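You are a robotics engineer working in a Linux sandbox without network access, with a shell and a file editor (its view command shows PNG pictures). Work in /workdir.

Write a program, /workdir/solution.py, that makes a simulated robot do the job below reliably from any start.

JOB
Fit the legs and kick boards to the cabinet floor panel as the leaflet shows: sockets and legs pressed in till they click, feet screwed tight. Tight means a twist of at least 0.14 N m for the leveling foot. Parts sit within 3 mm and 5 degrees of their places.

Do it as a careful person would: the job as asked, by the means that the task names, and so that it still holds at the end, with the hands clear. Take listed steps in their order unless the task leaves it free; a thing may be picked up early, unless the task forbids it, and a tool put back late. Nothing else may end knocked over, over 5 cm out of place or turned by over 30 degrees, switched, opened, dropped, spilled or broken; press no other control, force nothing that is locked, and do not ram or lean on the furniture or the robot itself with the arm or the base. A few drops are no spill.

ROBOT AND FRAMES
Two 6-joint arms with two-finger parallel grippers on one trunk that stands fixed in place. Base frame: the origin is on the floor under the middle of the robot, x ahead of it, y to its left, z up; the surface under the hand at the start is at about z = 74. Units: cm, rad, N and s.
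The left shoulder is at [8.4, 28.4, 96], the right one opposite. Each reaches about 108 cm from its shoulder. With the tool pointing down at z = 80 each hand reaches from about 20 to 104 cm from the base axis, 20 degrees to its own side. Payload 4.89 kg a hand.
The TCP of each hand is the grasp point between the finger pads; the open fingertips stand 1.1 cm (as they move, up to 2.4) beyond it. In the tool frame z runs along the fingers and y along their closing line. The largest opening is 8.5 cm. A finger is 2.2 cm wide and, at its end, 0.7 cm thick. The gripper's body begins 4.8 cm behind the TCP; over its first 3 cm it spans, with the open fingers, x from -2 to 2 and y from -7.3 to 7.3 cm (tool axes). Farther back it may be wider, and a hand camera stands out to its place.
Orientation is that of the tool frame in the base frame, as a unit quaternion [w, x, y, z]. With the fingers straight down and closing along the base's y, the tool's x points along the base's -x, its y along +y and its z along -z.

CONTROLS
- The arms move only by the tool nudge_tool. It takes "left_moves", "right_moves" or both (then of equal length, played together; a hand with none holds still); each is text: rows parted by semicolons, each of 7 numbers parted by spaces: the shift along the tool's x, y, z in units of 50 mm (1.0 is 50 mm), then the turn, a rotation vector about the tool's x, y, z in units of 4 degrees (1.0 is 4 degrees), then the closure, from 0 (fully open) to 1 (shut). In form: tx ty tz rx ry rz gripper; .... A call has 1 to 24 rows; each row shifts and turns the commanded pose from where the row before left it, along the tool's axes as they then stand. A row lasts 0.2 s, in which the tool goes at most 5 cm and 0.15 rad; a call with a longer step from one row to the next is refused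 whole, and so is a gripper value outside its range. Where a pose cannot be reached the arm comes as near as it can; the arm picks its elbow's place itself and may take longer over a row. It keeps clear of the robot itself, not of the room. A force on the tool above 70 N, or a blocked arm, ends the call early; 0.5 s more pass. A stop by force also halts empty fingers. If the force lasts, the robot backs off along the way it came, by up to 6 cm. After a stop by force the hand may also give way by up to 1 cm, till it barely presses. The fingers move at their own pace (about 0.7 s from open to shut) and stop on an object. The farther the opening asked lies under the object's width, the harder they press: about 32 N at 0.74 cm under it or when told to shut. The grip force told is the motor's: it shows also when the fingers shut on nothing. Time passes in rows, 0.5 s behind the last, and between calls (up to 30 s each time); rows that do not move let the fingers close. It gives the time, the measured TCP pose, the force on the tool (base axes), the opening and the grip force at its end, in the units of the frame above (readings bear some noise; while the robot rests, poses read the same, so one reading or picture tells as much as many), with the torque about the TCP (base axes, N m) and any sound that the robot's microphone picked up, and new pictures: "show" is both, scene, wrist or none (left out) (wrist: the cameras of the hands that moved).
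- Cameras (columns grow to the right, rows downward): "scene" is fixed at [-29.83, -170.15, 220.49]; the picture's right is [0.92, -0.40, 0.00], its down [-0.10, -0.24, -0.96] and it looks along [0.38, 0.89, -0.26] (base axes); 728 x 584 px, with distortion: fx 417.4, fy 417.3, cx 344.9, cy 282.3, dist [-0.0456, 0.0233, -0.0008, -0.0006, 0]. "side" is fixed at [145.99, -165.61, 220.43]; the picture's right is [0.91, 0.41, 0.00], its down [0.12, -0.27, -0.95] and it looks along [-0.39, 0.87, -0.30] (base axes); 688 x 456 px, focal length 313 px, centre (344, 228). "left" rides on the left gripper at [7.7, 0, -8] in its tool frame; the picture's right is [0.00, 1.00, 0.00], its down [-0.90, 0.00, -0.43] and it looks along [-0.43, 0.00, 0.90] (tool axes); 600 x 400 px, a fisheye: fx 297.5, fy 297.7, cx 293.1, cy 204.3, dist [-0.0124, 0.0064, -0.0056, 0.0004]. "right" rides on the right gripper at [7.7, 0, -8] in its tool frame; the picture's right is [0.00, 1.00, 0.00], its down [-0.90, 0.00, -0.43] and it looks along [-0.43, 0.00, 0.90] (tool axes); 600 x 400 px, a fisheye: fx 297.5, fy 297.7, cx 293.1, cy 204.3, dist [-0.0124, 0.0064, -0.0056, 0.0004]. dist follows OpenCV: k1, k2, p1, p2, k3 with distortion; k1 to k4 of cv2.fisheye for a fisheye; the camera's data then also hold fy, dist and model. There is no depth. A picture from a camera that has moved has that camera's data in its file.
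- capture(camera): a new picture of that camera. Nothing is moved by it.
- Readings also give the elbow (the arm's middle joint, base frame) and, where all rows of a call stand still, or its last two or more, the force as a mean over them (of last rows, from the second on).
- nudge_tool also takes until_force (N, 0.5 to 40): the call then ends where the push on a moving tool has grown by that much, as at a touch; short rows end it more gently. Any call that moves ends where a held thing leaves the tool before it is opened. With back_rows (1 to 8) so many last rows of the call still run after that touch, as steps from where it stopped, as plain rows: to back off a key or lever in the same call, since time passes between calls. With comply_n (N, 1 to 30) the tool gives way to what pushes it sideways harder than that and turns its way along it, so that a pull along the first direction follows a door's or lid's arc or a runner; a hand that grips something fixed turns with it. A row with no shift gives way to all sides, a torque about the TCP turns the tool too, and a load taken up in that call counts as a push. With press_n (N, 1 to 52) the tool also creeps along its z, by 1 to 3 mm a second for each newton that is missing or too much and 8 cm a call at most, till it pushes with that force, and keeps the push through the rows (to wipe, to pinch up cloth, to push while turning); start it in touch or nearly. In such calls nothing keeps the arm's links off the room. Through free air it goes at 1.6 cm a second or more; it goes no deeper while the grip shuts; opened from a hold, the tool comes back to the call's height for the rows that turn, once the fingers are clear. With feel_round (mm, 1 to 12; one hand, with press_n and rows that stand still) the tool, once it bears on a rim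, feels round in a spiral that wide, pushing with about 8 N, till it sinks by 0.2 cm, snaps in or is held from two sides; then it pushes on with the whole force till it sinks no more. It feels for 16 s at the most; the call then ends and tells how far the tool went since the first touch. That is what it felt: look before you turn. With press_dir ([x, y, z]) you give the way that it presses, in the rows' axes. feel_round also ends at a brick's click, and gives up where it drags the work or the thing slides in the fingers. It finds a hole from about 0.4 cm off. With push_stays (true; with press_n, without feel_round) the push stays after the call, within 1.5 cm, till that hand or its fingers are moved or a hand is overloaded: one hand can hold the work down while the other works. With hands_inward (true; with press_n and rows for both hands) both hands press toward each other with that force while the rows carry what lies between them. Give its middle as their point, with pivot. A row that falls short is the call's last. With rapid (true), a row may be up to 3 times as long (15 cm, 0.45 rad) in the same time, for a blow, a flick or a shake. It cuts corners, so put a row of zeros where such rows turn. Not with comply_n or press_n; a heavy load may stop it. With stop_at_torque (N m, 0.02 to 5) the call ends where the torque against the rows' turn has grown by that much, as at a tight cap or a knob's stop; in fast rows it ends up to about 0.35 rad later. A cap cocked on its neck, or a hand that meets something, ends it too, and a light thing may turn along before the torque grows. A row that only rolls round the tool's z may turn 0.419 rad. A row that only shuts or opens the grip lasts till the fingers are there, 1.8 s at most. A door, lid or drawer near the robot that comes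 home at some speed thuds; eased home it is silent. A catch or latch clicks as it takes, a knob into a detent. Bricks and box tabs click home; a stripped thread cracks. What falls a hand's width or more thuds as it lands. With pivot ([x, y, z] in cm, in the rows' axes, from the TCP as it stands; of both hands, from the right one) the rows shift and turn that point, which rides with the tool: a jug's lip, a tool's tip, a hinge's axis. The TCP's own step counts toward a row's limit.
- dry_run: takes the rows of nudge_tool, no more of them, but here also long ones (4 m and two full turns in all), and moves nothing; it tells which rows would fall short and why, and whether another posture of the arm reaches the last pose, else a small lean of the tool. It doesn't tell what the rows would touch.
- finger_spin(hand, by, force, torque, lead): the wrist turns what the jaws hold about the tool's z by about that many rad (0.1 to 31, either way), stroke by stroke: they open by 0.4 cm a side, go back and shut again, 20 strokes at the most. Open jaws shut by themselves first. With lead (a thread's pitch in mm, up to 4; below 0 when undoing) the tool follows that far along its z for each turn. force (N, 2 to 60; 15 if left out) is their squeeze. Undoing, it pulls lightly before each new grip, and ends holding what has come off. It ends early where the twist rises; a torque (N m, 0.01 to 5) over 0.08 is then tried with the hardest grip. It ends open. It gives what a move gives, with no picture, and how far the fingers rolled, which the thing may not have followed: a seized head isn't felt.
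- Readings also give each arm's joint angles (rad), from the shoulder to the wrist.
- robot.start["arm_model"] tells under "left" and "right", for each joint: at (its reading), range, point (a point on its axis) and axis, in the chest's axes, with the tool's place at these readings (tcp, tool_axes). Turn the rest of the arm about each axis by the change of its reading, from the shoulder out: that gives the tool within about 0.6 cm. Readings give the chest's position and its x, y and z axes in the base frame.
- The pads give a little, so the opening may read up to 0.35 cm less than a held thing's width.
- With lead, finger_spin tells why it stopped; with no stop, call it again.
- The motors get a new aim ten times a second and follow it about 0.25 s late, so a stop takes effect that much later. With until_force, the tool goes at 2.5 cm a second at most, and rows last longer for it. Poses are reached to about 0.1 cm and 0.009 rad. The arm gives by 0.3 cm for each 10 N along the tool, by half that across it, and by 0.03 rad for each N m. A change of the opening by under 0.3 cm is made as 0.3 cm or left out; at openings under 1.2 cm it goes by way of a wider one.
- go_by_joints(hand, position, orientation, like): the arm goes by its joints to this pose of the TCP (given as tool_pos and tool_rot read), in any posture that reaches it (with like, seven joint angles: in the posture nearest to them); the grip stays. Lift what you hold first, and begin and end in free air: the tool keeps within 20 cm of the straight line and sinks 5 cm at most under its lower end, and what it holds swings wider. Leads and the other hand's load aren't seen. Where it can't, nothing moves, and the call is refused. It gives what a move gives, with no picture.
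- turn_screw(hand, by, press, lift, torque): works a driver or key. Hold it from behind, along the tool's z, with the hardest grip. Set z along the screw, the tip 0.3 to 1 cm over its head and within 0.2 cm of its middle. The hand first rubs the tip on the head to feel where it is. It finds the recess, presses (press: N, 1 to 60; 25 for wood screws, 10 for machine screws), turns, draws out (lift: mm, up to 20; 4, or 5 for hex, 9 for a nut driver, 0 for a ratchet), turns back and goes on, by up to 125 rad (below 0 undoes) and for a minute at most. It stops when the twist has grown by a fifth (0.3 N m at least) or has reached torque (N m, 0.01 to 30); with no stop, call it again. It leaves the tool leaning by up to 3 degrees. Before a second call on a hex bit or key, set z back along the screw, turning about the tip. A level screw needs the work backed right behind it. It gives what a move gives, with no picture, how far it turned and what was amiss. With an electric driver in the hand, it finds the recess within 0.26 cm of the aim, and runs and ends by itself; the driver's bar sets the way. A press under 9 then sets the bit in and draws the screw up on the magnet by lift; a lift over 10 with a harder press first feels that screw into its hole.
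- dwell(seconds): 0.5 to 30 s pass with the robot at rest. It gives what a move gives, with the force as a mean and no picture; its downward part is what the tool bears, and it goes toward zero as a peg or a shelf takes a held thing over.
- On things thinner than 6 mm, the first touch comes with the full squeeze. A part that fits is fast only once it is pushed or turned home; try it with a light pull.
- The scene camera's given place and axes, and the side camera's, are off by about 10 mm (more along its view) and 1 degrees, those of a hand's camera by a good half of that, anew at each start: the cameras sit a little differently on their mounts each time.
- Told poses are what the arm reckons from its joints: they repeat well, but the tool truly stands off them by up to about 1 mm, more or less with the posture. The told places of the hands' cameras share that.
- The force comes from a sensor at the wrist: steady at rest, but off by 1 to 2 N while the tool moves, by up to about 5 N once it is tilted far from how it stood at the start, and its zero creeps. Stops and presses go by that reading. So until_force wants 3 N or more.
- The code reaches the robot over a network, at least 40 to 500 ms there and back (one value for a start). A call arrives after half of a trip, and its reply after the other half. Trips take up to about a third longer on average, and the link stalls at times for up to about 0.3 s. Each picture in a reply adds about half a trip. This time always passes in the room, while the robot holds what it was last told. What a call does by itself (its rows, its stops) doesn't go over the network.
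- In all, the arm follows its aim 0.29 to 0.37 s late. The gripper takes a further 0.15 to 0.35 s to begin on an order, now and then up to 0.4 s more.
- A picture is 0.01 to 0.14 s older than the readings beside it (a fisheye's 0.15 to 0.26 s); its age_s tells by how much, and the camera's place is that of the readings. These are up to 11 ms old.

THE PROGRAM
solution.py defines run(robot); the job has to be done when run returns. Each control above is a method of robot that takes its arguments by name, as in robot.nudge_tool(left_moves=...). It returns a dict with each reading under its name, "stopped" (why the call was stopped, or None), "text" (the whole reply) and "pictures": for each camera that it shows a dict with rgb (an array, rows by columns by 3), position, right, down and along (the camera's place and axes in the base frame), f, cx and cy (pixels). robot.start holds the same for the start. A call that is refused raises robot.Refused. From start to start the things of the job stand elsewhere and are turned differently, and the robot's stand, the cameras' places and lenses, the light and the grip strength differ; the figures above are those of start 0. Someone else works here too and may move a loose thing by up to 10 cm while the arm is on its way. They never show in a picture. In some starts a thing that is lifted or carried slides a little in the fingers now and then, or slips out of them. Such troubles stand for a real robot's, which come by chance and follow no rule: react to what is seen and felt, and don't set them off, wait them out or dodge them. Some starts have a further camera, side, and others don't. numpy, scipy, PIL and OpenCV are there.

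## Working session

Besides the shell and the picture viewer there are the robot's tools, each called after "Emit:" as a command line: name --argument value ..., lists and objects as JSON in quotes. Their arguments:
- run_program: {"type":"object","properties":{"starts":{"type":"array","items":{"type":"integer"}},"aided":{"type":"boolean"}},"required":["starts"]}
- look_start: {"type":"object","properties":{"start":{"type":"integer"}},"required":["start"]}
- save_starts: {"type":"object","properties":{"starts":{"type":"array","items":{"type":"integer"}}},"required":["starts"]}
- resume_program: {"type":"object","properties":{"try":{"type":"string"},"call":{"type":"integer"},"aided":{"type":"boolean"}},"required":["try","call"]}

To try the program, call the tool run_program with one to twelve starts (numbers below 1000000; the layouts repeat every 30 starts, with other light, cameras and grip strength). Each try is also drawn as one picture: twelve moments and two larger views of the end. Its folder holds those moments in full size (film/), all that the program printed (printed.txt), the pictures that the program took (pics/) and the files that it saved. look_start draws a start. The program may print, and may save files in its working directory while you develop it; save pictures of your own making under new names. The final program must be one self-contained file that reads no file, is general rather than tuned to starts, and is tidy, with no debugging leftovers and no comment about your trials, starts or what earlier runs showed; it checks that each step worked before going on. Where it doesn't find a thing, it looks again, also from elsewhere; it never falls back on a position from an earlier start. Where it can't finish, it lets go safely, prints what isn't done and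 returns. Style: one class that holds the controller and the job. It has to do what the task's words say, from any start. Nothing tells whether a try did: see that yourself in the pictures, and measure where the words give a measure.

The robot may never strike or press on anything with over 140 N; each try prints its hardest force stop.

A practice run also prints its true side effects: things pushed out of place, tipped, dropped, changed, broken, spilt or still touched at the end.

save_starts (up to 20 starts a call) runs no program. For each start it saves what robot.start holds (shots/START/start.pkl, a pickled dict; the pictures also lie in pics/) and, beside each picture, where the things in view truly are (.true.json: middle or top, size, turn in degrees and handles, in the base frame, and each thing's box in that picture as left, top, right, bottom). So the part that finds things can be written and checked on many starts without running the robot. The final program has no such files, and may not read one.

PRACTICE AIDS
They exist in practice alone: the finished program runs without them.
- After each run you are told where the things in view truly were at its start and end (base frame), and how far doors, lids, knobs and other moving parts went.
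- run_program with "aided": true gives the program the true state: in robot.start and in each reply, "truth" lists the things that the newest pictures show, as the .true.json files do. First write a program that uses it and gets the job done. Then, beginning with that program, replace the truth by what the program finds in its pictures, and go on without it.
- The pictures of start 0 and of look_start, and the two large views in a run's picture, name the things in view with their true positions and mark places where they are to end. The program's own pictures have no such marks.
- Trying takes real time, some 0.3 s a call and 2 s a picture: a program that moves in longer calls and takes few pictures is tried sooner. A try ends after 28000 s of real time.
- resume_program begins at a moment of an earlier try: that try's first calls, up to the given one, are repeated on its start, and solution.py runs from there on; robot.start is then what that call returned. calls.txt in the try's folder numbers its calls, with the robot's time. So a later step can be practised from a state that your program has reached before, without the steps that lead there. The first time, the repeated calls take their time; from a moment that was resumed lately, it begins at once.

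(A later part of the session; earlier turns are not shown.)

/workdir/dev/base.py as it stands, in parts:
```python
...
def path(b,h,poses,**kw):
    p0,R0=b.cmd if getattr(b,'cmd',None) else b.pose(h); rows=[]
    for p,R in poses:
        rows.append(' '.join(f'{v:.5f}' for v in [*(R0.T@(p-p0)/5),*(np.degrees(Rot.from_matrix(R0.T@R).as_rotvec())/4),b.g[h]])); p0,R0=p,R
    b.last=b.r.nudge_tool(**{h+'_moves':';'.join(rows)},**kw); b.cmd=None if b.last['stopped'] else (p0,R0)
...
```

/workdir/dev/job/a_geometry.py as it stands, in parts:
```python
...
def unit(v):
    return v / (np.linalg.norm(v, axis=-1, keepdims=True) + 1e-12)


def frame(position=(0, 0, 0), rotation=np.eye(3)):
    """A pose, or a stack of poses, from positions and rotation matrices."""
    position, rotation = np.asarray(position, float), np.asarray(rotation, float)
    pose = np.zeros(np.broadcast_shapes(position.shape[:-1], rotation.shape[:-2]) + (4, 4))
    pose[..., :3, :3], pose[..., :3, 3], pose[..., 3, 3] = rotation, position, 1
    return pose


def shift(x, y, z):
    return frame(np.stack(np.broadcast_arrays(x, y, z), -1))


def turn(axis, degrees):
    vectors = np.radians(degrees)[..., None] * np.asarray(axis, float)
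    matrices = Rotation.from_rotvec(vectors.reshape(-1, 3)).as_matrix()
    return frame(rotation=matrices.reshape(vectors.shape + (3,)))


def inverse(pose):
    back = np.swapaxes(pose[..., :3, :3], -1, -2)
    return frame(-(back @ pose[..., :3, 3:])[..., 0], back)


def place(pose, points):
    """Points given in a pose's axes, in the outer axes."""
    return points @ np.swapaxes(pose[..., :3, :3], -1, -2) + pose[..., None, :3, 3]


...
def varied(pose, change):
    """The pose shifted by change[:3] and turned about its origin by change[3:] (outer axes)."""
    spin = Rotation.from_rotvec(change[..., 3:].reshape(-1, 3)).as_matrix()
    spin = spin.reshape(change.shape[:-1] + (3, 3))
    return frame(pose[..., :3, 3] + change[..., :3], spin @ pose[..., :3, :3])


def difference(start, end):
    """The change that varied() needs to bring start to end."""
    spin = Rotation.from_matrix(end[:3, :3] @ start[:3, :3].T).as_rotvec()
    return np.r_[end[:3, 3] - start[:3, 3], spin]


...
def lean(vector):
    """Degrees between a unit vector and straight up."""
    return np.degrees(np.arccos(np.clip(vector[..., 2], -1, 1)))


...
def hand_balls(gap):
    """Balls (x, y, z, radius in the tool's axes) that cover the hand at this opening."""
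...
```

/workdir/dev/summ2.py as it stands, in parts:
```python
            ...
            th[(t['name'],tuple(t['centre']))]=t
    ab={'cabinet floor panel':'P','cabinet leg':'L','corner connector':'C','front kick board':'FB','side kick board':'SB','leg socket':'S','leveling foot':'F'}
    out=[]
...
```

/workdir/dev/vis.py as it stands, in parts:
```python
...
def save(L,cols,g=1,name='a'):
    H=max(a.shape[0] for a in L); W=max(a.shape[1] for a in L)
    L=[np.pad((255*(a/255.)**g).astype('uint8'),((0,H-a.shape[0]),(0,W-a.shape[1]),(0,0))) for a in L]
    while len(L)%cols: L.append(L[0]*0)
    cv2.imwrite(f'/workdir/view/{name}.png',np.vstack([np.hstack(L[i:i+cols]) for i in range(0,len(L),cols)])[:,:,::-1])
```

```bash
cd /workdir
cat > dev/job/b_solids.py <<'E'


# --------------------------------------------------------------------------------- solids

def box(x, y, z):
    low, high = np.array([x, y, z], float).T
    return Record(pose=frame((low + high) / 2), half=(high - low) / 2, round=False, bore=0)


def rod(radius, z, bore=0, at=(0, 0)):
    return Record(pose=shift(*at, np.mean(z)), half=np.array([radius, radius, np.ptp(z) / 2]),
                  round=True, bore=bore)


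def posed(solids, pose):
    return [Record(**{**vars(solid), "pose": pose @ solid.pose}) for solid in solids]


def local(solid, points):
    return (points - solid.pose[:3, 3]) @ solid.pose[:3, :3]


def clearance(solids, points):
    """Signed distance from each point to the nearest solid."""
    nearest = np.full(points.shape[:-1], 99.0)
    for solid in solids:
        p = local(solid, points)
        over = np.abs(p) - solid.half
        if solid.round:
            radius = np.hypot(p[..., 0], p[..., 1])
            side = np.maximum(radius - solid.half[0], (solid.bore or -99) - radius)
            over = np.stack([side, over[..., 2]], -1)
        distance = np.linalg.norm(np.maximum(over, 0), axis=-1) + np.minimum(over.max(-1), 0)
        nearest = np.minimum(nearest, distance)
    return nearest


def hidden(solids, points, eyes, shrink=0.03):
    """Whether a solid lies between each point and the eye."""
    blocked = np.zeros(np.broadcast_shapes(points.shape, eyes.shape)[:-1], bool)
    for solid in solids:
        p = local(solid, points)
        ray = local(solid, eyes) - p + 1e-9
        half = solid.half - shrink
        if half.min() <= 0:
            continue
        middle, width = -p / ray, np.abs(half / ray)
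        enter, leave = np.maximum((middle - width).max(-1), 0), np.minimum((middle + width).min(-1), 1)
        if solid.round:
            speed = (ray[..., :2] ** 2).sum(-1)
            middle = -(p[..., :2] * ray[..., :2]).sum(-1) / speed
            miss = (p[..., :2] ** 2).sum(-1) - middle ** 2 * speed
            outer, inner = (np.sqrt(np.maximum(radius ** 2 - miss, 0) / speed)
                            for radius in (half[0], solid.bore and solid.bore + shrink))
            enter, leave = np.maximum(enter, middle - outer), np.minimum(leave, middle + outer)
            leave = np.where((enter >= middle - inner) & (leave <= middle + inner), -1, leave)
        blocked |= enter < leave
    return blocked


def edge_samples(solids, step):
    """Points on convex edges and on round walls: place, direction, and the wall's normal."""
    rows = []
    for solid in solids:
        def spread(axis):
            count = int(np.ceil(2 * solid.half[axis] / step))
            return ((np.arange(count) + 0.5) / count * 2 - 1) * solid.half[axis]

        found = []
        if solid.round:
            for radius in filter(None, (solid.half[0], solid.bore)):
                for out in turn(Z, np.linspace(0, 360, max(12, int(6.3 * radius / step)), False))[:, :3, 0]:
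                    found += [(radius * out + z * Z, np.cross(Z, out), 0 * Z)
                              for z in (-solid.half[2], solid.half[2])]
            for out in turn(Z, np.arange(0, 360, 7.5))[:, :3, 0]:
                found += [(solid.half[0] * out + z * Z, Z, out) for z in spread(2)]
        else:
            for axis, a, b in product(range(3), (-1, 1), (-1, 1)):
                along = np.eye(3)[axis]
                corner = np.roll([0, a, b], axis) * solid.half
                found += [(corner + t * along, along, 0 * Z) for t in spread(axis)]
        found = np.array(found) @ solid.pose[:3, :3].T
        found[:, 0] += solid.pose[:3, 3]
        rows.append(found)
    points, along, normal = np.random.default_rng(0).permutation(np.concatenate(rows)).swapaxes(0, 1)
    first = unit(np.cross(along, [0.31, 0.57, 0.76]))
    angles = np.linspace(0.1, 0.1 + 2 * np.pi, 16, False)[:, None, None]
    ring = points + 0.008 * (np.cos(angles) * first + np.sin(angles) * np.cross(along, first))
    filled = (clearance(solids, ring) < 0).mean(0)
    keep = filled < np.where(normal.any(-1), 0.6, 0.35)
    return points[keep], along[keep], normal[keep]


def in_sight(shape, eyes):
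    """Which of a shape's edge samples show from each eye (given in the shape's axes)."""
    facing = (unit(eyes[:, None] - shape.points) * shape.normal).sum(-1)
    seen = np.abs(facing) < 0.066
    eye, sample = np.nonzero(seen)
    seen[eye, sample] = ~hidden(shape.solids, shape.points[sample], eyes[eye])
    return seen
E
cat > dev/job/d_vision.py <<'E'


# ------------------------------------------------------------------------------- pictures

BINS = 8


def project(view, points):
    """Pixels of points in a fisheye view."""
    q = ((points - view.camera[:3, 3]) @ view.camera[:3, :3]).astype(np.float32)
    radius = np.sqrt(q[..., 0] ** 2 + q[..., 1] ** 2) + 1e-6
    angle = np.minimum(np.arctan2(radius, q[..., 2]), 1.5)
    square, k = angle * angle, view.lens
    scale = angle * (1 + square * (k[0] + square * (k[1] + square * (k[2] + square * k[3])))) / radius
    return q[..., :2] * scale[..., None] * view.focal + view.centre


def pixel_index(view, pixels):
    """Flat indices of pixels; those outside land on the picture's border."""
    rows, columns = view.usable.shape
    return (np.clip(pixels[..., 1] + 0.5, 0, rows - 1).astype(np.int32) * columns
            + np.clip(pixels[..., 0] + 0.5, 0, columns - 1).astype(np.int32))


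def make_view(picture, tool, gap, correction):
    """A hand camera's picture with its usable area and the distances to edges, by direction."""
    axes = np.column_stack([picture[name] for name in ("right", "down", "along")])
    told = frame(picture["position"], Rotation.from_matrix(axes).as_matrix())
    view = Record(told=told, camera=told @ correction, tool=tool,
                  lens=np.float32(picture["dist"]), focal=np.float32([picture["f"], picture["fy"]]),
                  centre=np.float32([picture["cx"], picture["cy"]]),
                  image=cv2.GaussianBlur(np.float32(picture["rgb"]), (0, 0), 0.7))
    rows, columns = view.image.shape[:2]
    usable = np.zeros((rows, columns), np.uint8)
    cv2.circle(usable, (int(picture["cx"]), int(picture["cy"])), int(1.06 * picture["f"]), 1, -1)
    balls = hand_balls(gap)
    centres = place(tool, balls[:, :3])
    ranges = np.linalg.norm(centres - view.camera[:3, 3], axis=1)
    for pixel, radius, distance in zip(project(view, centres), balls[:, 3], ranges):
        if radius < 1.5 < distance / 3:
            cv2.circle(usable, tuple(map(int, pixel)), int((radius + 0.2) * picture["f"] / distance), 0, -1)
    usable[:3], usable[-3:], usable[:, :3], usable[:, -3:] = 0, 0, 0, 0
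    view.usable = usable > 0
    view.level = cv2.GaussianBlur(view.image.max(2), (0, 0), 3) + 25
    smooth = cv2.GaussianBlur(view.image, (0, 0), 0.8)
    dx, dy = (cv2.Sobel(smooth, -1, *order) / view.level[..., None] * 125 for order in ((1, 0), (0, 1)))
    strongest = (dx * dx + dy * dy).argmax(2)[..., None]
    dx, dy = (np.take_along_axis(d, strongest, 2)[..., 0] for d in (dx, dy))
    edges = cv2.Canny(dx.astype(np.int16), dy.astype(np.int16), 14, 28, L2gradient=True) > 0
    direction = np.arctan2(dx, -dy) / np.pi * BINS
    view.edges = np.stack([
        cv2.distanceTransform(np.uint8(~(edges & (np.abs((direction - i + BINS / 2) % BINS - BINS / 2) < 0.9))),
                              cv2.DIST_L2, 3) for i in range(BINS)]).reshape(BINS, -1)
    return view


def edge_distance(view, points, along):
    """Pixels from each model point to the nearest edge that runs the same way; and if it shows."""
    pixels = project(view, points)
    step = project(view, points + 0.1 * along) - pixels
    direction = np.rint(np.arctan2(step[..., 1], step[..., 0]) * (BINS / np.pi)).astype(np.int32) % BINS
    index = pixel_index(view, pixels)
    return view.edges[direction, index], view.usable.flat[index]


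def outline(view, shape, pose, others=()):
    """The edge samples of a posed shape that a view shows, and their directions."""
    eye = view.camera[:3, 3]
    seen = in_sight(shape, place(inverse(pose), eye[None]))[0]
    points, along = place(pose, shape.points[seen]), shape.along[seen] @ pose[:3, :3].T
    rays = points - eye
    keep = (view.usable.flat[pixel_index(view, project(view, points))]
            & (np.abs((unit(rays) * along).sum(-1)) < 0.95))
    keep[keep] = ~hidden(others, points[keep], eye, shrink=0.1)
    return points[keep], along[keep]


def match_edges(view, points, along, reach):
    """For each model point, the edge found across it within reach: pixel, normal and weight."""
    pixels = project(view, points)
    tangent = unit(project(view, points + 0.1 * along) - pixels)
    normal = tangent[:, ::-1] * np.float32([-1, 1])
    offsets = np.arange(-2 * reach - 2, 2 * reach + 2.1, 0.5, dtype=np.float32)
    lines = pixels[:, None] + offsets[:, None] * normal[:, None]
    profile = sum(cv2.remap(view.image, np.float32(lines + side * tangent[:, None]), None, cv2.INTER_LINEAR)
                  for side in (-1.2, 0, 1.2)) / 3
    slope = np.linalg.norm(profile[:, 4:] - profile[:, :-4], axis=2)
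    slope /= view.level.flat[pixel_index(view, pixels)][:, None]
    before, here, after = slope[:, :-2], slope[:, 1:-1], slope[:, 2:]
    offsets = offsets[3:-3]
    merit = (here >= before) * (here > after) * np.minimum(here, 0.5) * np.exp(-0.5 * (offsets / reach) ** 2)
    best = np.arange(len(points)), merit.argmax(1)
    between_samples = 0.25 * (before - after)[best] / ((before + after - 2 * here)[best] - 1e-6)
    found = pixels + (offsets[best[1]] + np.clip(between_samples, -0.25, 0.25))[:, None] * normal
    weight = np.clip((here[best] - 0.05) / 0.15, 0, 1) * (merit[best] > 0)
    return found, normal, weight * view.usable.flat[pixel_index(view, found)]


def refine(shape, pose, views, spread, others=(), reaches=(4, 3, 2, 1.5, 1.2, 1.2), axes=np.eye(3)):
    """Least-squares fit of a pose to the edges in views.

    spread gives how far the pose may be off along and about the three axes (cm, degrees).
    """
    start, basis = pose, np.kron(np.eye(2), axes)
    prior = basis @ np.diag(np.r_[spread[:3], np.radians(spread[3:])] ** -2.0) @ basis.T
    for reach in reaches:
        system, target = prior.copy(), prior @ difference(pose, start)
        for view in views:
            points, along = outline(view, shape, pose, others)
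            if len(points) < 6:
                continue
            found, normal, weight = match_edges(view, points, along, reach)
            pixels = project(view, points)
            miss = ((found - pixels) * normal).sum(1)
            slopes = np.stack([((project(view, points + 0.02 * axis) - pixels) * normal).sum(1) / 0.02
                               for axis in np.eye(3)], 1)
            jacobian = np.c_[slopes, np.cross(points - pose[:3, 3], slopes)]
            weight = weight / (1 + (miss / (0.6 * reach)) ** 2) ** 2 * min(1, 60 / len(points))
            system += jacobian.T * weight @ jacobian
            target += jacobian.T @ (weight * miss)
        pose = varied(pose, np.linalg.solve(system, target))
    return pose
E
cat > dev/ds.py <<'E'
"""dataset helpers"""
import glob, pickle, os, sys, time, json
for _f in sorted(glob.glob('/workdir/dev/job/[a-e]_*.py')): exec(compile(open(_f).read(),_f,'exec'))
np.set_printoptions(precision=2,suppress=True,linewidth=200)
DIRS={int(d.split('start')[1]):d for d in sorted(glob.glob('/workdir/runs/01[012]_start*'))}
def load(path,corr=np.eye(4)):
    D=pickle.load(open(path+'.pkl','rb'))
    v=make_view(D['pic'],frame(*D['pose']),D['gap'],corr); v.rgb=D['pic']['rgb']; v.name=os.path.basename(path); return v
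def truth(s):
    T={}
    for f in glob.glob(f'/workdir/shots/{s%30}/pics/*.true.json'):
        for t in json.load(open(f))['things']: T[(t['name'],tuple(t['centre']))]=t
    return list(T.values())
def survey(s):
    f=f'/workdir/dev/cal/{s}.pkl'; C=pickle.load(open(f,'rb')) if os.path.exists(f) else {'r':np.eye(4),'l':np.eye(4)}
    return [load(f'{DIRS[s]}/{h}{i}',C[h]) for h,n in (('r',8),('l',5)) for i in range(n)]
def draw(v,items,scale=1.0,g=.8,others=(),crop=None):
    im=cv2.resize((255*(v.rgb/255.)**g).astype('uint8'),None,fx=scale,fy=scale,interpolation=cv2.INTER_CUBIC)
    for k,(shape,pose) in enumerate(items):
        p,a=outline(v,shape,pose,others)
        for u in (project(v,p)+.5)*scale-.5: cv2.circle(im,(int(u[0]*16),int(u[1]*16)),int(8+4*scale),[(255,0,0),(0,255,0),(0,255,255),(255,0,255)][k%4],-1,cv2.LINE_AA,4)
    if crop is not None:
        c=(project(v,np.array(crop[0],float))*scale).astype(int); r=crop[1]
        im=np.pad(im,((r,r),(r,r),(0,0))); c=np.clip(c,0,[im.shape[1]-2*r,im.shape[0]-2*r]); im=im[c[1]:c[1]+2*r,c[0]:c[0]+2*r]
    im=np.ascontiguousarray(im[::-1,::-1]); cv2.putText(im,str(getattr(v,'name','')),(4,14),0,.5,(255,255,0),1); return im
def save(L,cols,name='a'):
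    H=max(a.shape[0] for a in L); W=max(a.shape[1] for a in L)
    L=[np.pad(a,((0,H-a.shape[0]),(0,W-a.shape[1]),(0,0))) for a in L]
    while len(L)%cols: L.append(L[0]*0)
    cv2.imwrite(f'/workdir/view/{name}.png',np.vstack([np.hstack(L[i:i+cols]) for i in range(0,len(L),cols)])[:,:,::-1])
def mk(solids,step):
    p,a,n=edge_samples(solids,step); return Record(solids=solids,points=p,along=a,normal=n)
def ortho(v,o,ex,ey,w,h,res,step=1):
    a,b=np.meshgrid(np.arange(-w/2,w/2,res),np.arange(-h/2,h/2,res))
    im=cv2.remap(v.rgb,np.float32(project(v,np.array(o)+a[...,None]*np.array(ex)+b[...,None]*np.array(ey))),None,cv2.INTER_CUBIC); ov=im.copy()
    for t in range(-int(w/2/step)*step,int(w/2)+1,step):
        x=int(round((t+w/2)/res)); cv2.line(ov,(x,0),(x,im.shape[0]),(255,0,0) if t==0 else (0,255,255),1); cv2.putText(im,str(t),(x+2,10),0,.35,(255,0,255),1)
    for t in range(-int(h/2/step)*step,int(h/2)+1,step):
        y=int(round((t+h/2)/res)); cv2.line(ov,(0,y),(im.shape[1],y),(255,0,0) if t==0 else (0,255,255),1); cv2.putText(im,str(t),(2,y-2),0,.35,(255,0,255),1)
    return cv2.addWeighted(im,.75,ov,.25,0)
E
cat > dev/t2.py <<'E'
exec(open('/workdir/dev/ds.py').read())
t=time.time(); V=survey(12); print(time.time()-t)
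L=[]
for i in (4,5,7,11):
    v=V[i]; im=v.rgb.copy()//2; e=(v.edges.min(0)==0).reshape(400,600); im[e]=(0,255,0); im[~v.usable,0]=160; L.append(im[::-1,::-1])
save([cv2.resize(a,None,fx=1.4,fy=1.4) for a in L],2)
E
python3 dev/t2.py
```

```text
1.0157015323638916
```

View /workdir/view/a.png

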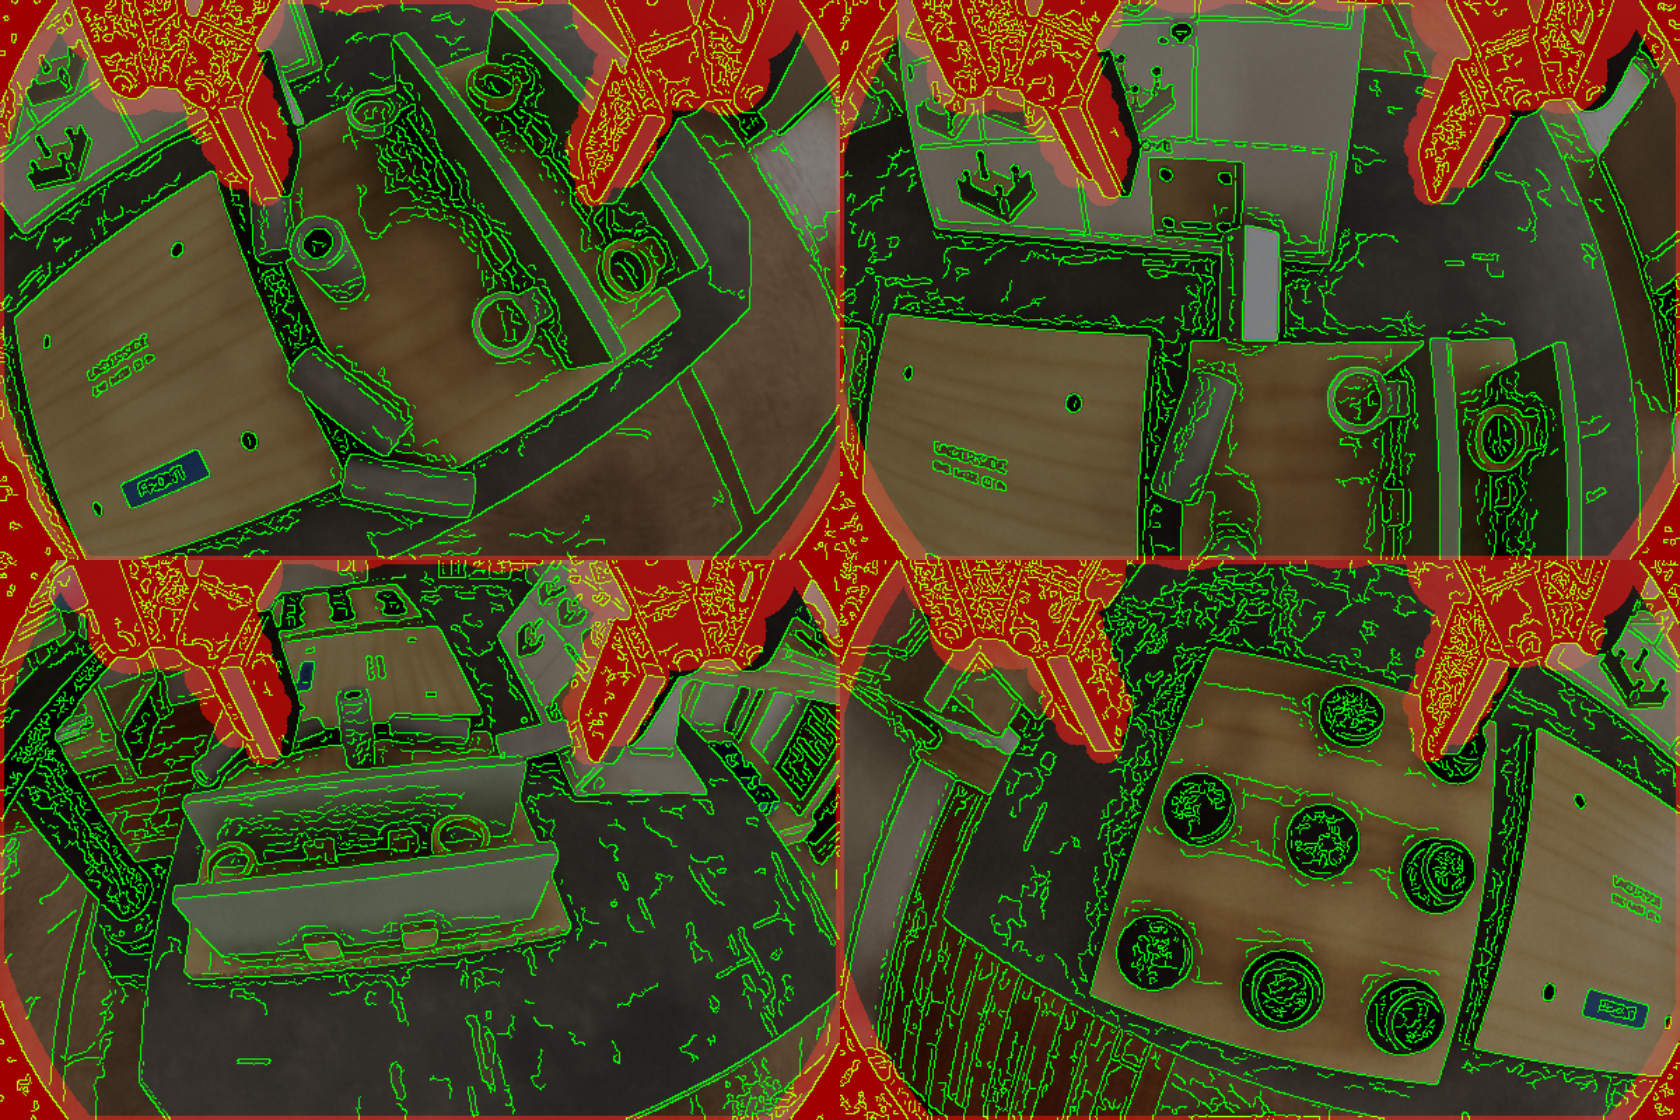

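```bash
cd /workdir && mkdir -p dev/cal && cat > dev/t3.py <<'E'
exec(open('/workdir/dev/ds.py').read())
HOLES=np.array([[-8.5,-9.5,.9],[-8.5,9.5,.9],[8.5,-9.5,.9],[8.5,9.5,.9]])
def hole(v,P):
    res=.04; a,b=np.meshgrid(*[np.arange(-2.5,2.5,res)]*2); uv=project(v,P+np.stack([a,b,0*a],-1))
    im=cv2.remap(v.image[...,0],np.float32(uv),None,cv2.INTER_LINEAR); bg=np.median(im)
    n,lab,st,ce=cv2.connectedComponentsWithStats(np.uint8(im<.55*bg))
    c=[i for i in range(1,n) if .8<st[i,4]*res*res<2.5 and abs(st[i,2]-st[i,3])<8 and st[i,4]>.7*st[i,2]*st[i,3]]
    if len(c)==1:
        u=project(v,P+[*(ce[c[0]]*res-2.5),0])
        if v.usable.flat[pixel_index(v,u)] and np.linalg.norm(v.camera[:3,3]-P)<48: return u
def cal(V,pan):
    obs=[(v,j,hole(v,P)) for v in V for j,P in enumerate(place(pan,HOLES))]; obs=[o for o in obs if o[2] is not None]
    def f(x):
        c=varied(np.eye(4),x[:6]); p=place(varied(pan,np.r_[x[6:9],0,0,x[9]]),HOLES)
        for v in V: v.camera=v.told@c
        return np.r_[np.concatenate([project(v,p[j])-u for v,j,u in obs]),x[8]/.1]
    r=least_squares(f,np.zeros(10),loss='soft_l1',f_scale=.5,diff_step=None,jac=lambda x:np.stack([(f(x+e)-f(x-e))/2e-3 for e in np.eye(10)*1e-3],1)); f(r.x)
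    return varied(np.eye(4),r.x[:6]),varied(pan,np.r_[r.x[6:9],0,0,r.x[9]]),r,len(obs)
for s in sorted(DIRS):
    t=[t for t in truth(s) if 'panel' in t['name']][0]; pan=frame(t['centre'])@turn(Z,t['yaw']+90.); C={}
    for h,n in (('r',6),('l',5)):
        V=[load(f'{DIRS[s]}/{h}{i}') for i in range(n)]
        C[h],p,r,k=cal(V,pan); C['pan'+h]=p
        print(s,h,k,r.x[:3],np.degrees(r.x[3:6]),'pan',r.x[6:9],round(np.degrees(r.x[9]),2),'rms %.2f'%r.fun.std())
    pickle.dump(C,open(f'dev/cal/{s}.pkl','wb'))
E
python3 dev/t3.py
```

```text
1 r 19 [-0.09  0.21  0.05] [-0.33 -0.06  0.72] pan [ 0.03 -0.05 -0.  ] -0.1 rms 0.09
1 l 14 [-0.09 -0.05 -0.5 ] [-0.21 -0.01  0.33] pan [ 0.16  0.04 -0.  ] 0.07 rms 0.06
2 r 19 [-0.22  0.05 -0.12] [0.19 0.08 0.19] pan [-0.03 -0.08  0.01] -0.14 rms 0.15
2 l 15 [-0.21  0.14  0.63] [-0.07  0.03  0.18] pan [ 0.01 -0.03 -0.  ] -0.16 rms 0.07
3 r 19 [-0.32  0.3   0.12] [ 0.13 -0.37 -0.04] pan [0.01 0.05 0.02] -0.16 rms 0.10
3 l 14 [-0.42  0.24  1.7 ] [-0.03  0.2   0.2 ] pan [ 0.   -0.05 -0.01] -0.23 rms 0.10
5 r 18 [ 0.43 -0.28 -0.06] [ 0.13  0.01 -0.67] pan [0.01 0.05 0.  ] 0.35 rms 0.15
5 l 14 [ 0.3  -0.2  -0.94] [-0.26  0.1   0.09] pan [-0.09 -0.    0.01] 0.35 rms 0.11
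6 r 19 [-0.26  0.22 -0.94] [-0.1  -0.4  -0.13] pan [ 0.04 -0.03  0.01] 0.4 rms 0.12
6 l 14 [0.28 0.73 0.32] [ 0.67  0.08 -0.25] pan [ 0.04  0.03 -0.02] 0.45 rms 0.17
7 r 19 [0.17 0.38 0.03] [-0.15 -0.3   0.07] pan [0.04 0.12 0.  ] 0.23 rms 0.12
7 l 14 [-0.52  0.1   0.04] [ 0.33 -0.24  0.55] pan [ 0.14  0.03 -0.  ] 0.08 rms 0.16
9 r 19 [-0.33 -0.12 -1.03] [-0.24 -0.5  -0.22] pan [-0.01 -0.03  0.  ] 0.01 rms 0.09
9 l 14 [ 0.05  0.78 -0.36] [-0.28 -0.25 -0.34] pan [ 0.01 -0.09 -0.01] -0.0 rms 0.14
10 r 19 [0.26 0.35 1.58] [ 0.14  0.27 -0.04] pan [-0.05 -0.11 -0.01] -0.36 rms 0.12
10 l 14 [-0.13 -0.07  0.22] [ 0.59 -0.16 -0.45] pan [-0.01 -0.03  0.01] -0.3 rms 0.09
11 r 19 [ 0.25  0.85 -0.29] [ 0.47  0.35 -0.08] pan [ 0.06 -0.17 -0.02] -0.5 rms 0.15
11 l 14 [ 0.25 -0.11  0.43] [-0.49  0.63  0.09] pan [ 0.02 -0.08 -0.01] -0.48 rms 0.13
12 r 19 [ 0.35  0.09 -0.08] [-0.25 -0.03 -0.75] pan [ 0.04 -0.05  0.  ] -0.03 rms 0.13
12 l 14 [ 0.14 -0.04  0.31] [-0.1   0.46 -0.32] pan [-0.05 -0.12 -0.01] -0.07 rms 0.12
13 r 19 [0.41 0.26 0.54] [0.36 0.38 0.39] pan [-0.02  0.07  0.01] -0.16 rms 0.12
13 l 15 [-0.58 -0.39 -0.83] [-0.13  0.17 -0.18] pan [-0.03 -0.01 -0.01] -0.31 rms 0.10
15 r 17 [-0.29 -0.13  0.44] [-0.06 -0.24 -0.13] pan [-0.01  0.05  0.  ] -0.03 rms 0.20
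15 l 14 [ 0.5   0.15 -0.67] [ 0.01  0.41 -0.01] pan [ 0.03  0.06 -0.  ] -0.04 rms 0.09
17 r 19 [-0.16  0.16 -0.28] [-0.37 -0.23  0.03] pan [ 0.11 -0.17 -0.  ] 0.2 rms 0.09
17 l 14 [ 0.15 -0.01  0.98] [-0.09 -0.49 -0.52] pan [ 0.   -0.14  0.  ] 0.16 rms 0.09
18 r 19 [ 0.18  0.38 -0.73] [-0.32 -0.13 -0.07] pan [ 0.01 -0.09  0.  ] -0.09 rms 0.10
18 l 14 [0.61 0.47 0.15] [ 0.17 -0.06  0.15] pan [-0.1  -0.07 -0.  ] -0.05 rms 0.11
```

```bash
cd /workdir && cat > dev/t4.py <<'E'
exec(open('/workdir/dev/ds.py').read())
L=[]
V=survey(13); fb=frame([78.4,-40.8,75.2])@turn(Z,3.)
for i in (6,0): L.append(ortho(V[i],fb[:3,3],fb[:3,0],-fb[:3,1],44,40,.07,2))
lt=frame([77.2,21.7,76.4])
L.append(ortho(V[12],lt[:3,3],X,-Y,44,40,.07,2))
V=survey(9); fb=frame([76.2,-33.9,75.2])@turn(Z,-1.)
L.append(ortho(V[6],fb[:3,3],fb[:3,0],-fb[:3,1],44,40,.07,2))
fb[2,3]=77.0;L.append(ortho(V[6],place(fb,np.array([[0,-7,0.]]))[0],fb[:3,0],-fb[:3,1],22,20,.035,1))
C=pickle.load(open('dev/cal/9.pkl','rb')); p=C['panr']@shift(-8.5,0,.9)
L.append(ortho(V[2],p[:3,3],-p[:3,1],-p[:3,0],22,20,.035,1))
save(L,3)
E
python3 dev/t4.py
```

```text
(no output)
```

View /workdir/view/a.png

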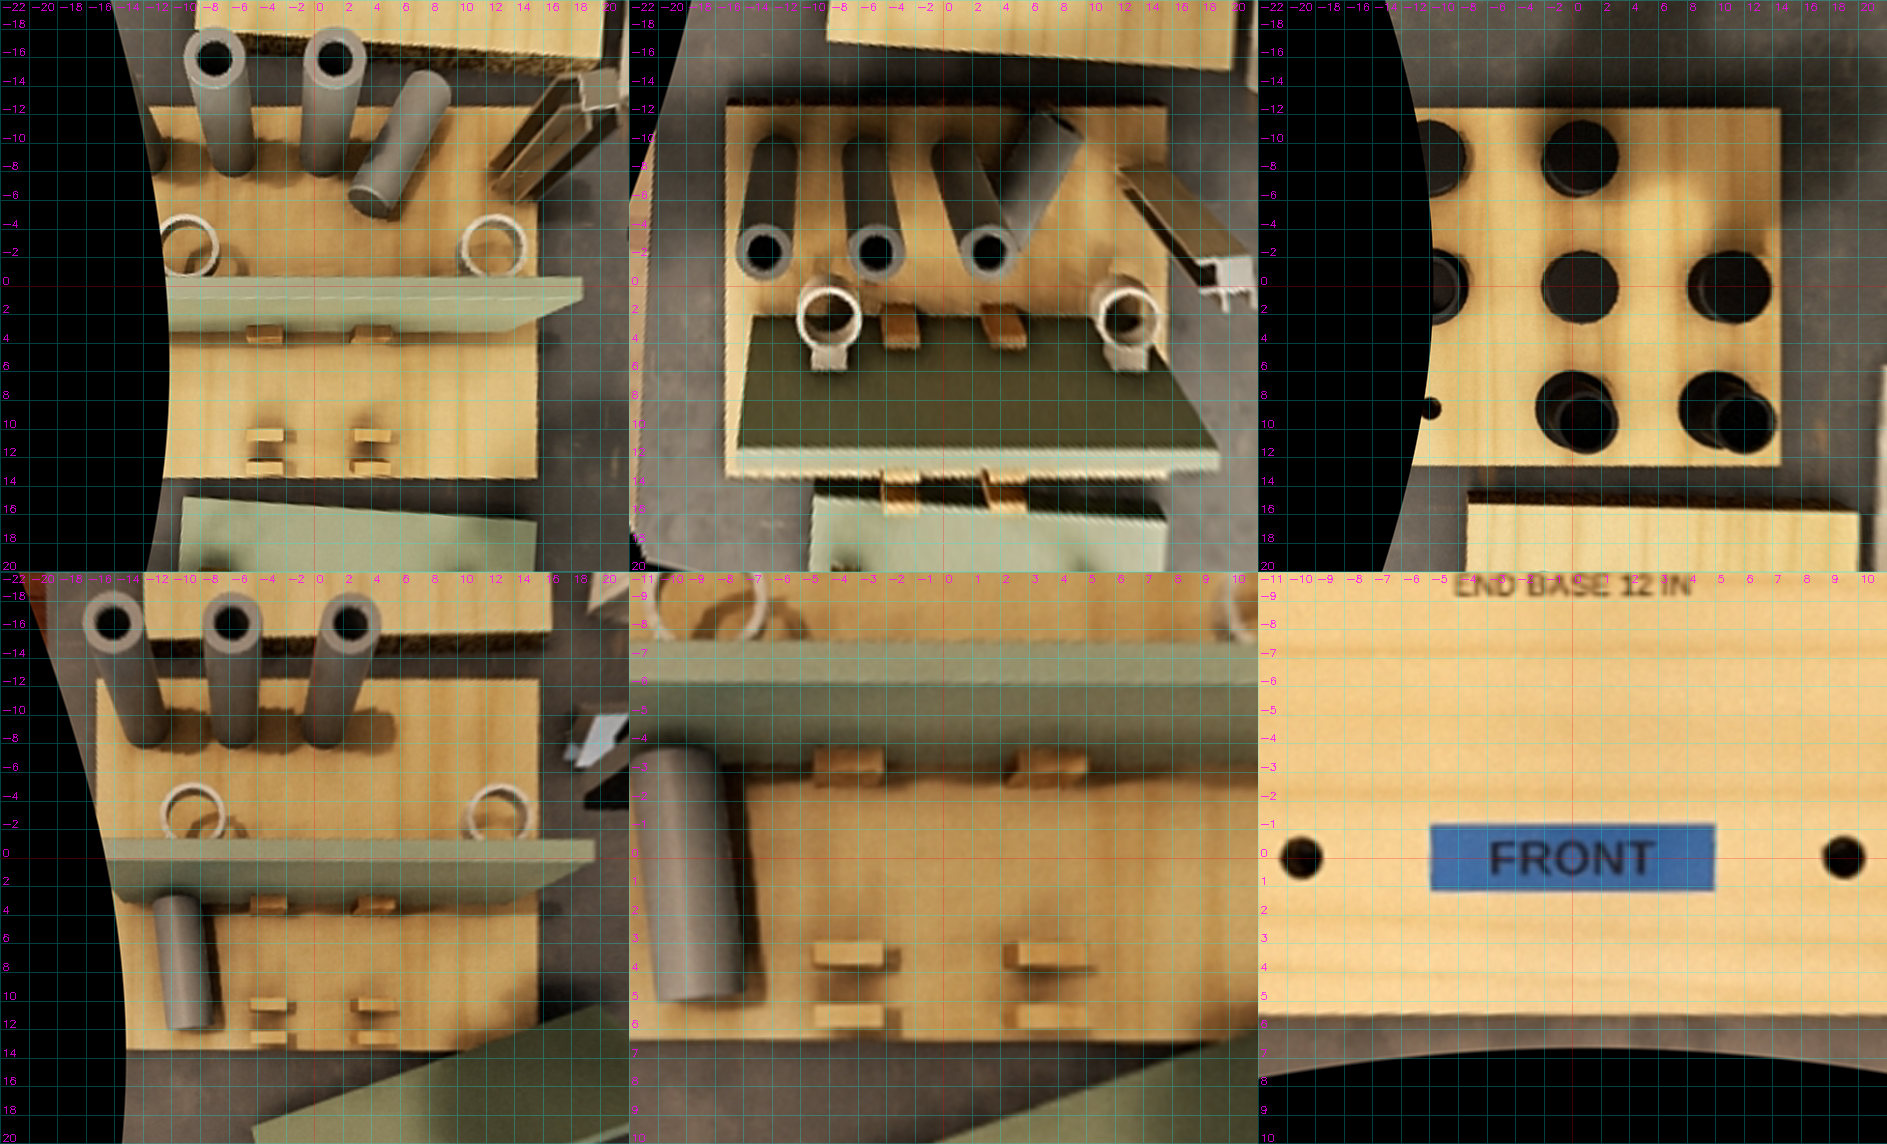

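```bash
cd /workdir && cat > dev/t5.py <<'E'
exec(open('/workdir/dev/ds.py').read())
L=[]
for s in (12,11,5):
  V=survey(s); 
  for i in (0,7): L.append(ortho(V[i],[110,-12,74],X,-Y,50,70,.12,5))
save(L+[draw(V[i],[],1) for i in (0,1,3,7,8,10)],6)
E
python3 dev/t5.py
```

```text
(no output)
```

View /workdir/view/a.png

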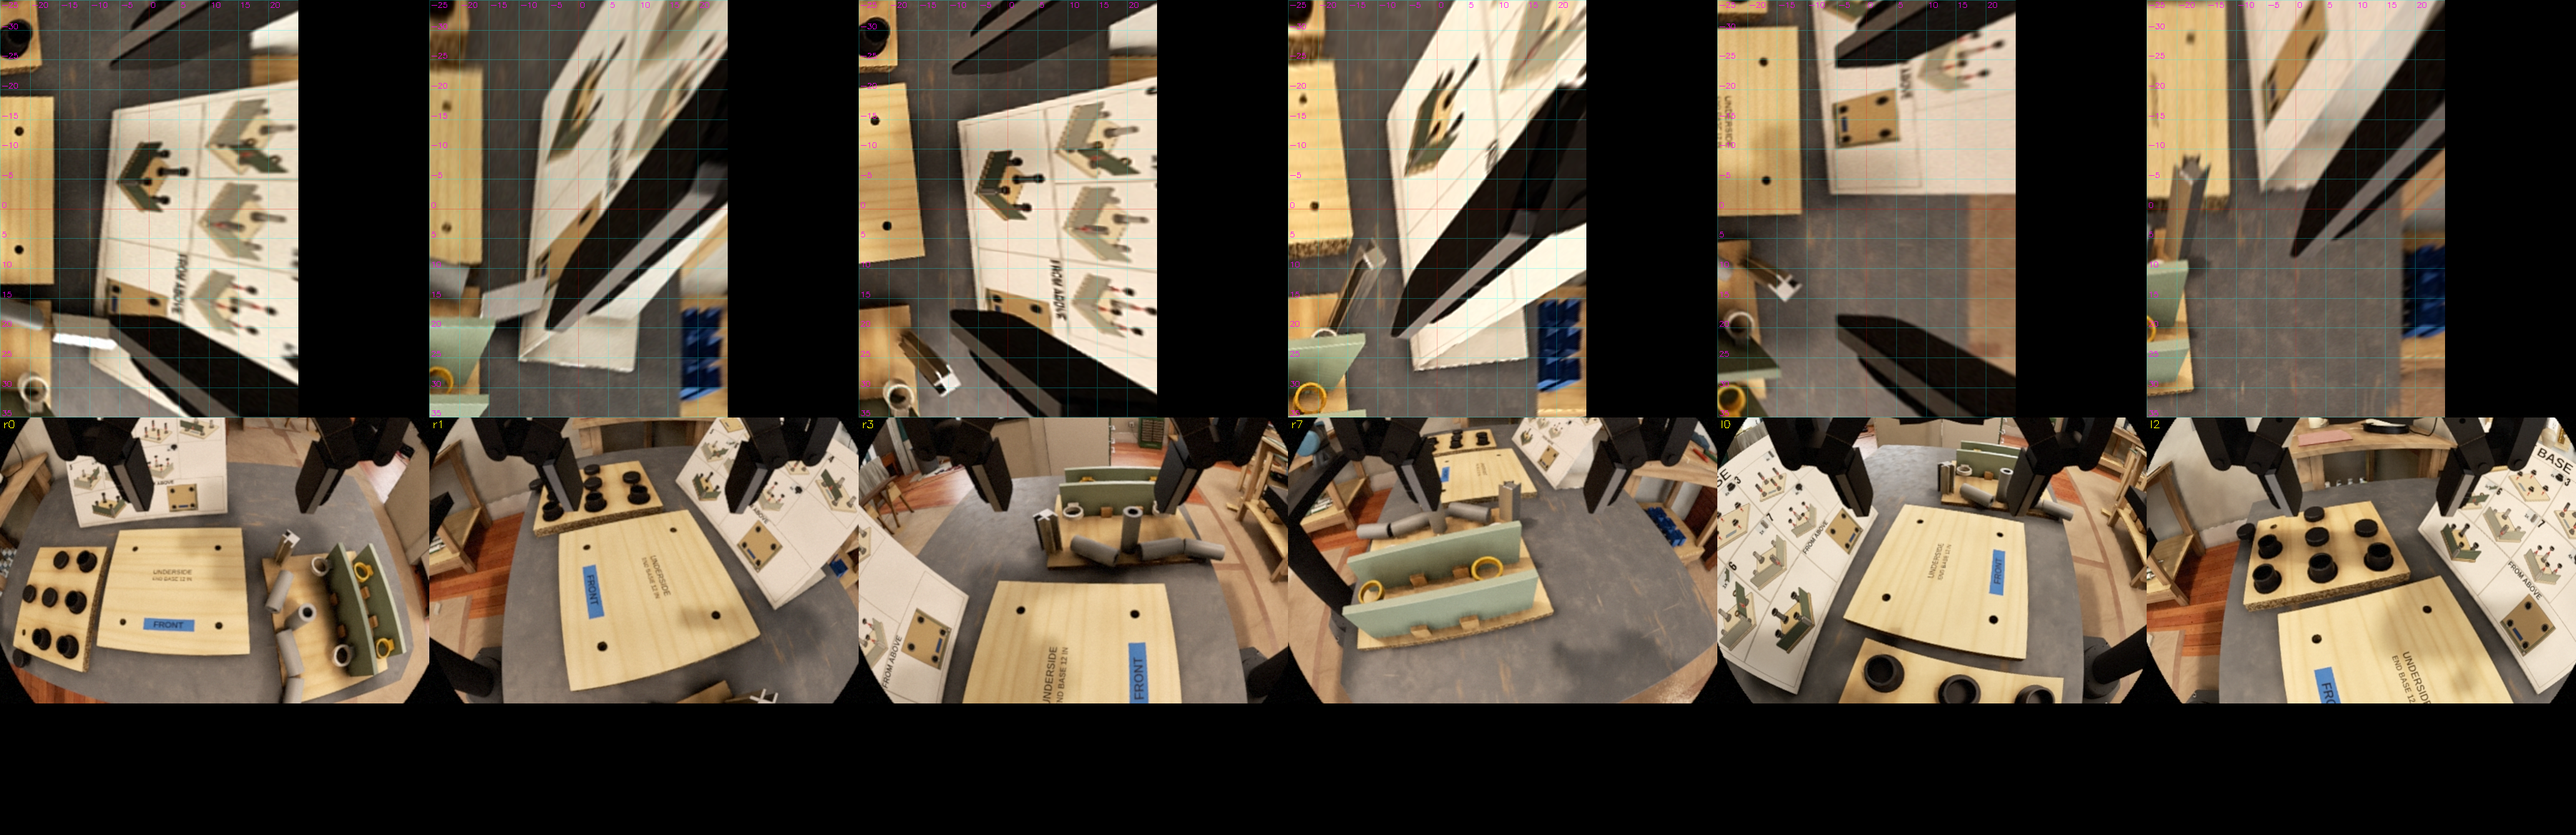

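```bash
cd /workdir && cat >> dev/ds.py <<'E'
def dimfit(build,p0,cases,step=.4,free=None,reaches=(4,3,2,1.5,1.2,1.2),spread=[1,1,1,5,5,5],verbose=True):
    """cases: list of [pose, views, others]; build(p)->solids"""
    p=np.array(p0,float); n=len(p)
    for reach in reaches:
        sh=mk(build(p),step); S=sh.solids; A=np.eye(n)*1e-2; b=np.zeros(n); res=[]
        def disp(P,p2):
            S2=build(p2); d=np.stack([np.abs(clearance([s],P)) for s in S]); k=d.argmin(0); out=np.zeros_like(P)
            for i,(s,t) in enumerate(zip(S,S2)):
                l=local(s,P[k==i]); l2=l/s.half*t.half
                if s.round and s.bore:
                    inn=np.hypot(l[:,0],l[:,1])<s.bore+.01; l2[inn,:2]=l[inn,:2]/s.bore*t.bore
                out[k==i]=place(t.pose,l2)
            return out-P
        for c in cases:
            c[0]=pose=refine(sh,c[0],c[1],spread,c[2],reaches=(reach,reach))
            H=np.zeros((n+6,n+6)); g=np.zeros(n+6); H[n:,n:]=np.diag(np.r_[spread[:3],np.radians(spread[3:])]**-2.)
            for v in c[1]:
                P,al=outline(v,sh,pose,c[2])
                if len(P)<6: continue
                f,nr,w=match_edges(v,P,al,reach); u=project(v,P); m=((f-u)*nr).sum(1)
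                sl=np.stack([((project(v,P+.02*a)-u)*nr).sum(1)/.02 for a in np.eye(3)],1); Pl=place(inverse(pose),P)
                J=np.c_[np.stack([((disp(Pl,p+1e-3*e)@pose[:3,:3].T)*sl).sum(1)/1e-3 for e in np.eye(n)],1),sl,np.cross(P-pose[:3,3],sl)]
                w=w/(1+(m/(.6*reach))**2)**2; H+=J.T*w@J; g+=J.T@(w*m); res.append(m[w>.2])
            K=H[:n,n:]@np.linalg.inv(H[n:,n:]); A+=H[:n,:n]-K@H[n:,:n]; b+=g[:n]-K@g[n:]
        p+=np.linalg.solve(A,b)
    if verbose: print(np.round(p,3).tolist(),'sd',np.round(np.sqrt(np.diag(np.linalg.inv(A))),3).tolist(),'rms %.2f'%np.concatenate(res).std())
    return p,mk(build(p),step)
def near(V,p,d=42): return [v for v in V if np.linalg.norm(v.camera[:3,3]-p[:3,3])<d]
E
cat > dev/t6.py <<'E'
exec(open('/workdir/dev/ds.py').read())
SV={s:survey(s) for s in (1,5,9,12,13,17)}
def T(s,name): return [t for t in truth(s) if name in t['name']]
def P(t,dy=0): return frame(t['centre'])@turn(Z,t['yaw']+dy+0.)
# leaflet
V=SV[12]; best=None
for sl in range(45,75,2):
    sh=mk([box((0,30),(-21,21),(-.2,0))],1); pose=shift(102.1,-16.5,74.3)@turn(Z,-5.2)@turn(Y,-float(sl))
    d=np.concatenate([np.exp(-edge_distance(v,*outline(v,sh,pose))[0]**2/8) for v in V]).mean()
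    if best is None or d>best[0]: best=(d,sl,pose)
c=[[best[2],V,()]]; print(best[:2]); p,sh=dimfit(lambda p:[box((0,p[0]),(-p[1],p[1]),(-.2,0))],[30,21],c,1); print(c[0][0],lean(c[0][0][:3,2]))
L=[draw(V[i],[(sh,c[0][0])]) for i in (1,8,5)]
print('panel'); c=[[P(T(s,'panel')[0],90),near(V,P(T(s,'panel')[0])),()] for s,V in SV.items()]
p,sh=dimfit(lambda p:[box((-p[0],p[0]),(-p[1],p[1]),(-.9,.9)),box((p[2],p[3]),(-p[4],p[4]),(.9,.92))]+[rod(p[5],(.9,.92),at=(x*8.5,y*9.5)) for x in(-1,1) for y in (-1,1)],[14,15,-9.65,-7.35,5,.72],c,spread=[1,1,.1,.01,.01,3])
def board(p):
    Ln,x1,x2,y,ro,ri,z0,z1,th,h,bw,by=p
    return [box((-Ln/2,Ln/2),(-th/2,th/2),(-h/2,h/2))]+[s for x in (x1,x2) for s in (rod(ro,(z0,z1),ri,(x,y)),box((x-bw,x+bw),(th/2,by),(z0,z1)))]
for nm,p0,SS in (('front',[26.9,-8.1,10.9,3.8,2.05,1.67,-1.08,-.23,1.2,8.2,1.0,1.8],(1,5,9,12,13,17)),('side',[24.9,-10,7,3.8,2.05,1.67,.45,1.3,1.2,8.2,1.0,1.8],(1,5,12,17))):
    print(nm); c=[[P(T(s,nm)[0])@shift(0,-2.6,0),near(SV[s],P(T(s,nm)[0])),posed(board(p0)[:1],P(T(s,'side' if nm=='front' else 'front')[0])@shift(0,-2.6,0))] for s in SS]
    p,sh=dimfit(board,p0,c,spread=[.3,.3,.05,.3,.3,1]); L.append(draw(SV[1][4],[(sh,c[0][0])],3,crop=(place(c[0][0],np.array([[p[1],3,0]]))[0],200)))
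print('leg'); c=[[P(t),near(V,P(t)),()] for s,V in SV.items() for t in T(s,'cabinet leg') if t['tilt']==0]
p,sh=dimfit(lambda p:[rod(p[0],(-p[1],2)),rod(p[0],(2,p[1]),p[2])],[1.6,4.25,.9],c,spread=[.3,.3,.1,1,1,1]); print(np.array([k[0][:3,3] for k in c])[:,2].mean())
print('socket'); c=[[P(t),near(V,P(t)),()] for s,V in SV.items() for t in T(s,'socket') if t['tilt']==0]
p,sh=dimfit(lambda p:[rod(p[0],(-.7,p[1])),rod(p[2],(p[1],p[3]),p[4])],[2.7,-.3,2.1,1.9,1.65],c,spread=[.3,.3,.02,1,1,1]); L.append(draw(SV[1][11],[(sh,k[0]) for k in c[:3]],3,crop=(c[2][0][:3,3],200)))
print('foot'); c=[[P(t),near(V,P(t)),()] for s,V in SV.items() for t in T(s,'foot') if t['tilt']==0 and t['centre'][2]>76.3]
p,sh=dimfit(lambda p:[rod(p[0],(p[1],p[2]))],[2.4,0,1.85],c,spread=[.3,.3,.02,1,1,1])
print('tray'); c=[[P(sorted([t for t in T(s,'foot') if t['tilt']==0],key=lambda t:t['centre'][1]+.3*t['centre'][0])[0],90)@shift(0,0,-1.3),SV[s][8:],()] for s in (1,9,12,13,17)]
p,sh=dimfit(lambda p:[box((-p[0],p[0]),(-p[1],p[1]),(-1.2,1.2))],[14,12.5],c,1,spread=[.5,.5,.1,.01,.01,1])
print('rack'); c=[[P(T(s,'front')[0])@shift(.15,-.4,-4.7),SV[s][:8],()] for s in (9,13,17)]
p,sh=dimfit(lambda p:[box((-p[0],p[0]),(-p[1],p[1]),(-.6,.6))]+[box((p[7]+x*p[2]-p[3],p[7]+x*p[2]+p[3]),(y+d*p[4]-.4,y+d*p[4]+.4),(.6,p[5])) for x in(-1,1) for y in (p[6],p[6]-8.8) for d in(-1,1)],[15.45,13,3.6,1.2,1.1,2.8,-2.2,0],c,.5,spread=[.5,.5,.05,.01,.01,1])
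L.append(draw(SV[13][6],[(sh,c[1][0])],1.5,crop=(c[1][0][:3,3],200)))
save(L,4)
E
time python3 dev/t6.py
```

```text
(np.float32(0.63423723), 63)
[30.07, 21.016] sd [0.074, 0.011] rms 0.33
[[  0.48   0.1   -0.87 101.63]
 [ -0.05   1.     0.08 -16.59]
 [  0.88  -0.     0.48  74.27]
 [  0.     0.     0.     1.  ]] 61.37471674198318
panel
[13.998, 15.002, -9.666, -7.319, 4.967, 0.698] sd [0.002, 0.002, 0.005, 0.004, 0.006, 0.003] rms 0.32
front
[26.813, -8.171, 10.839, 3.799, 2.054, 1.647, -1.18, -0.235, 1.175, 8.138, 1.098, 1.998] sd [0.011, 0.007, 0.007, 0.005, 0.004, 0.004, 0.015, 0.01, 0.005, 0.01, 0.008, 0.055] rms 0.32
side
[24.808, -9.868, 7.154, 3.818, 2.045, 1.675, 0.777, 1.646, 1.193, 8.082, 1.108, 1.93] sd [0.014, 0.01, 0.009, 0.007, 0.005, 0.007, 0.017, 0.016, 0.006, 0.017, 0.011, 0.024] rms 0.35
leg
[1.574, 4.174, 0.889] sd [0.002, 0.008, 0.005] rms 0.34
79.51039172040214
socket
[2.698, -0.613, 2.052, 1.76, 1.656] sd [0.002, 0.009, 0.002, 0.007, 0.004] rms 0.36
foot
[2.414, 0.442, 1.6] sd [0.005, 0.04, 0.037] rms 0.24
tray
[14.5, 12.504] sd [0.006, 0.005] rms 0.26
rack
[15.477, 12.998, 3.496, 1.19, 1.077, 3.074, -2.203, 0.006] sd [0.005, 0.004, 0.005, 0.005, 0.005, 0.012, 0.007, 0.007] rms 0.32
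real	0m21.546s
user	0m20.317s
sys	0m1.255s
```

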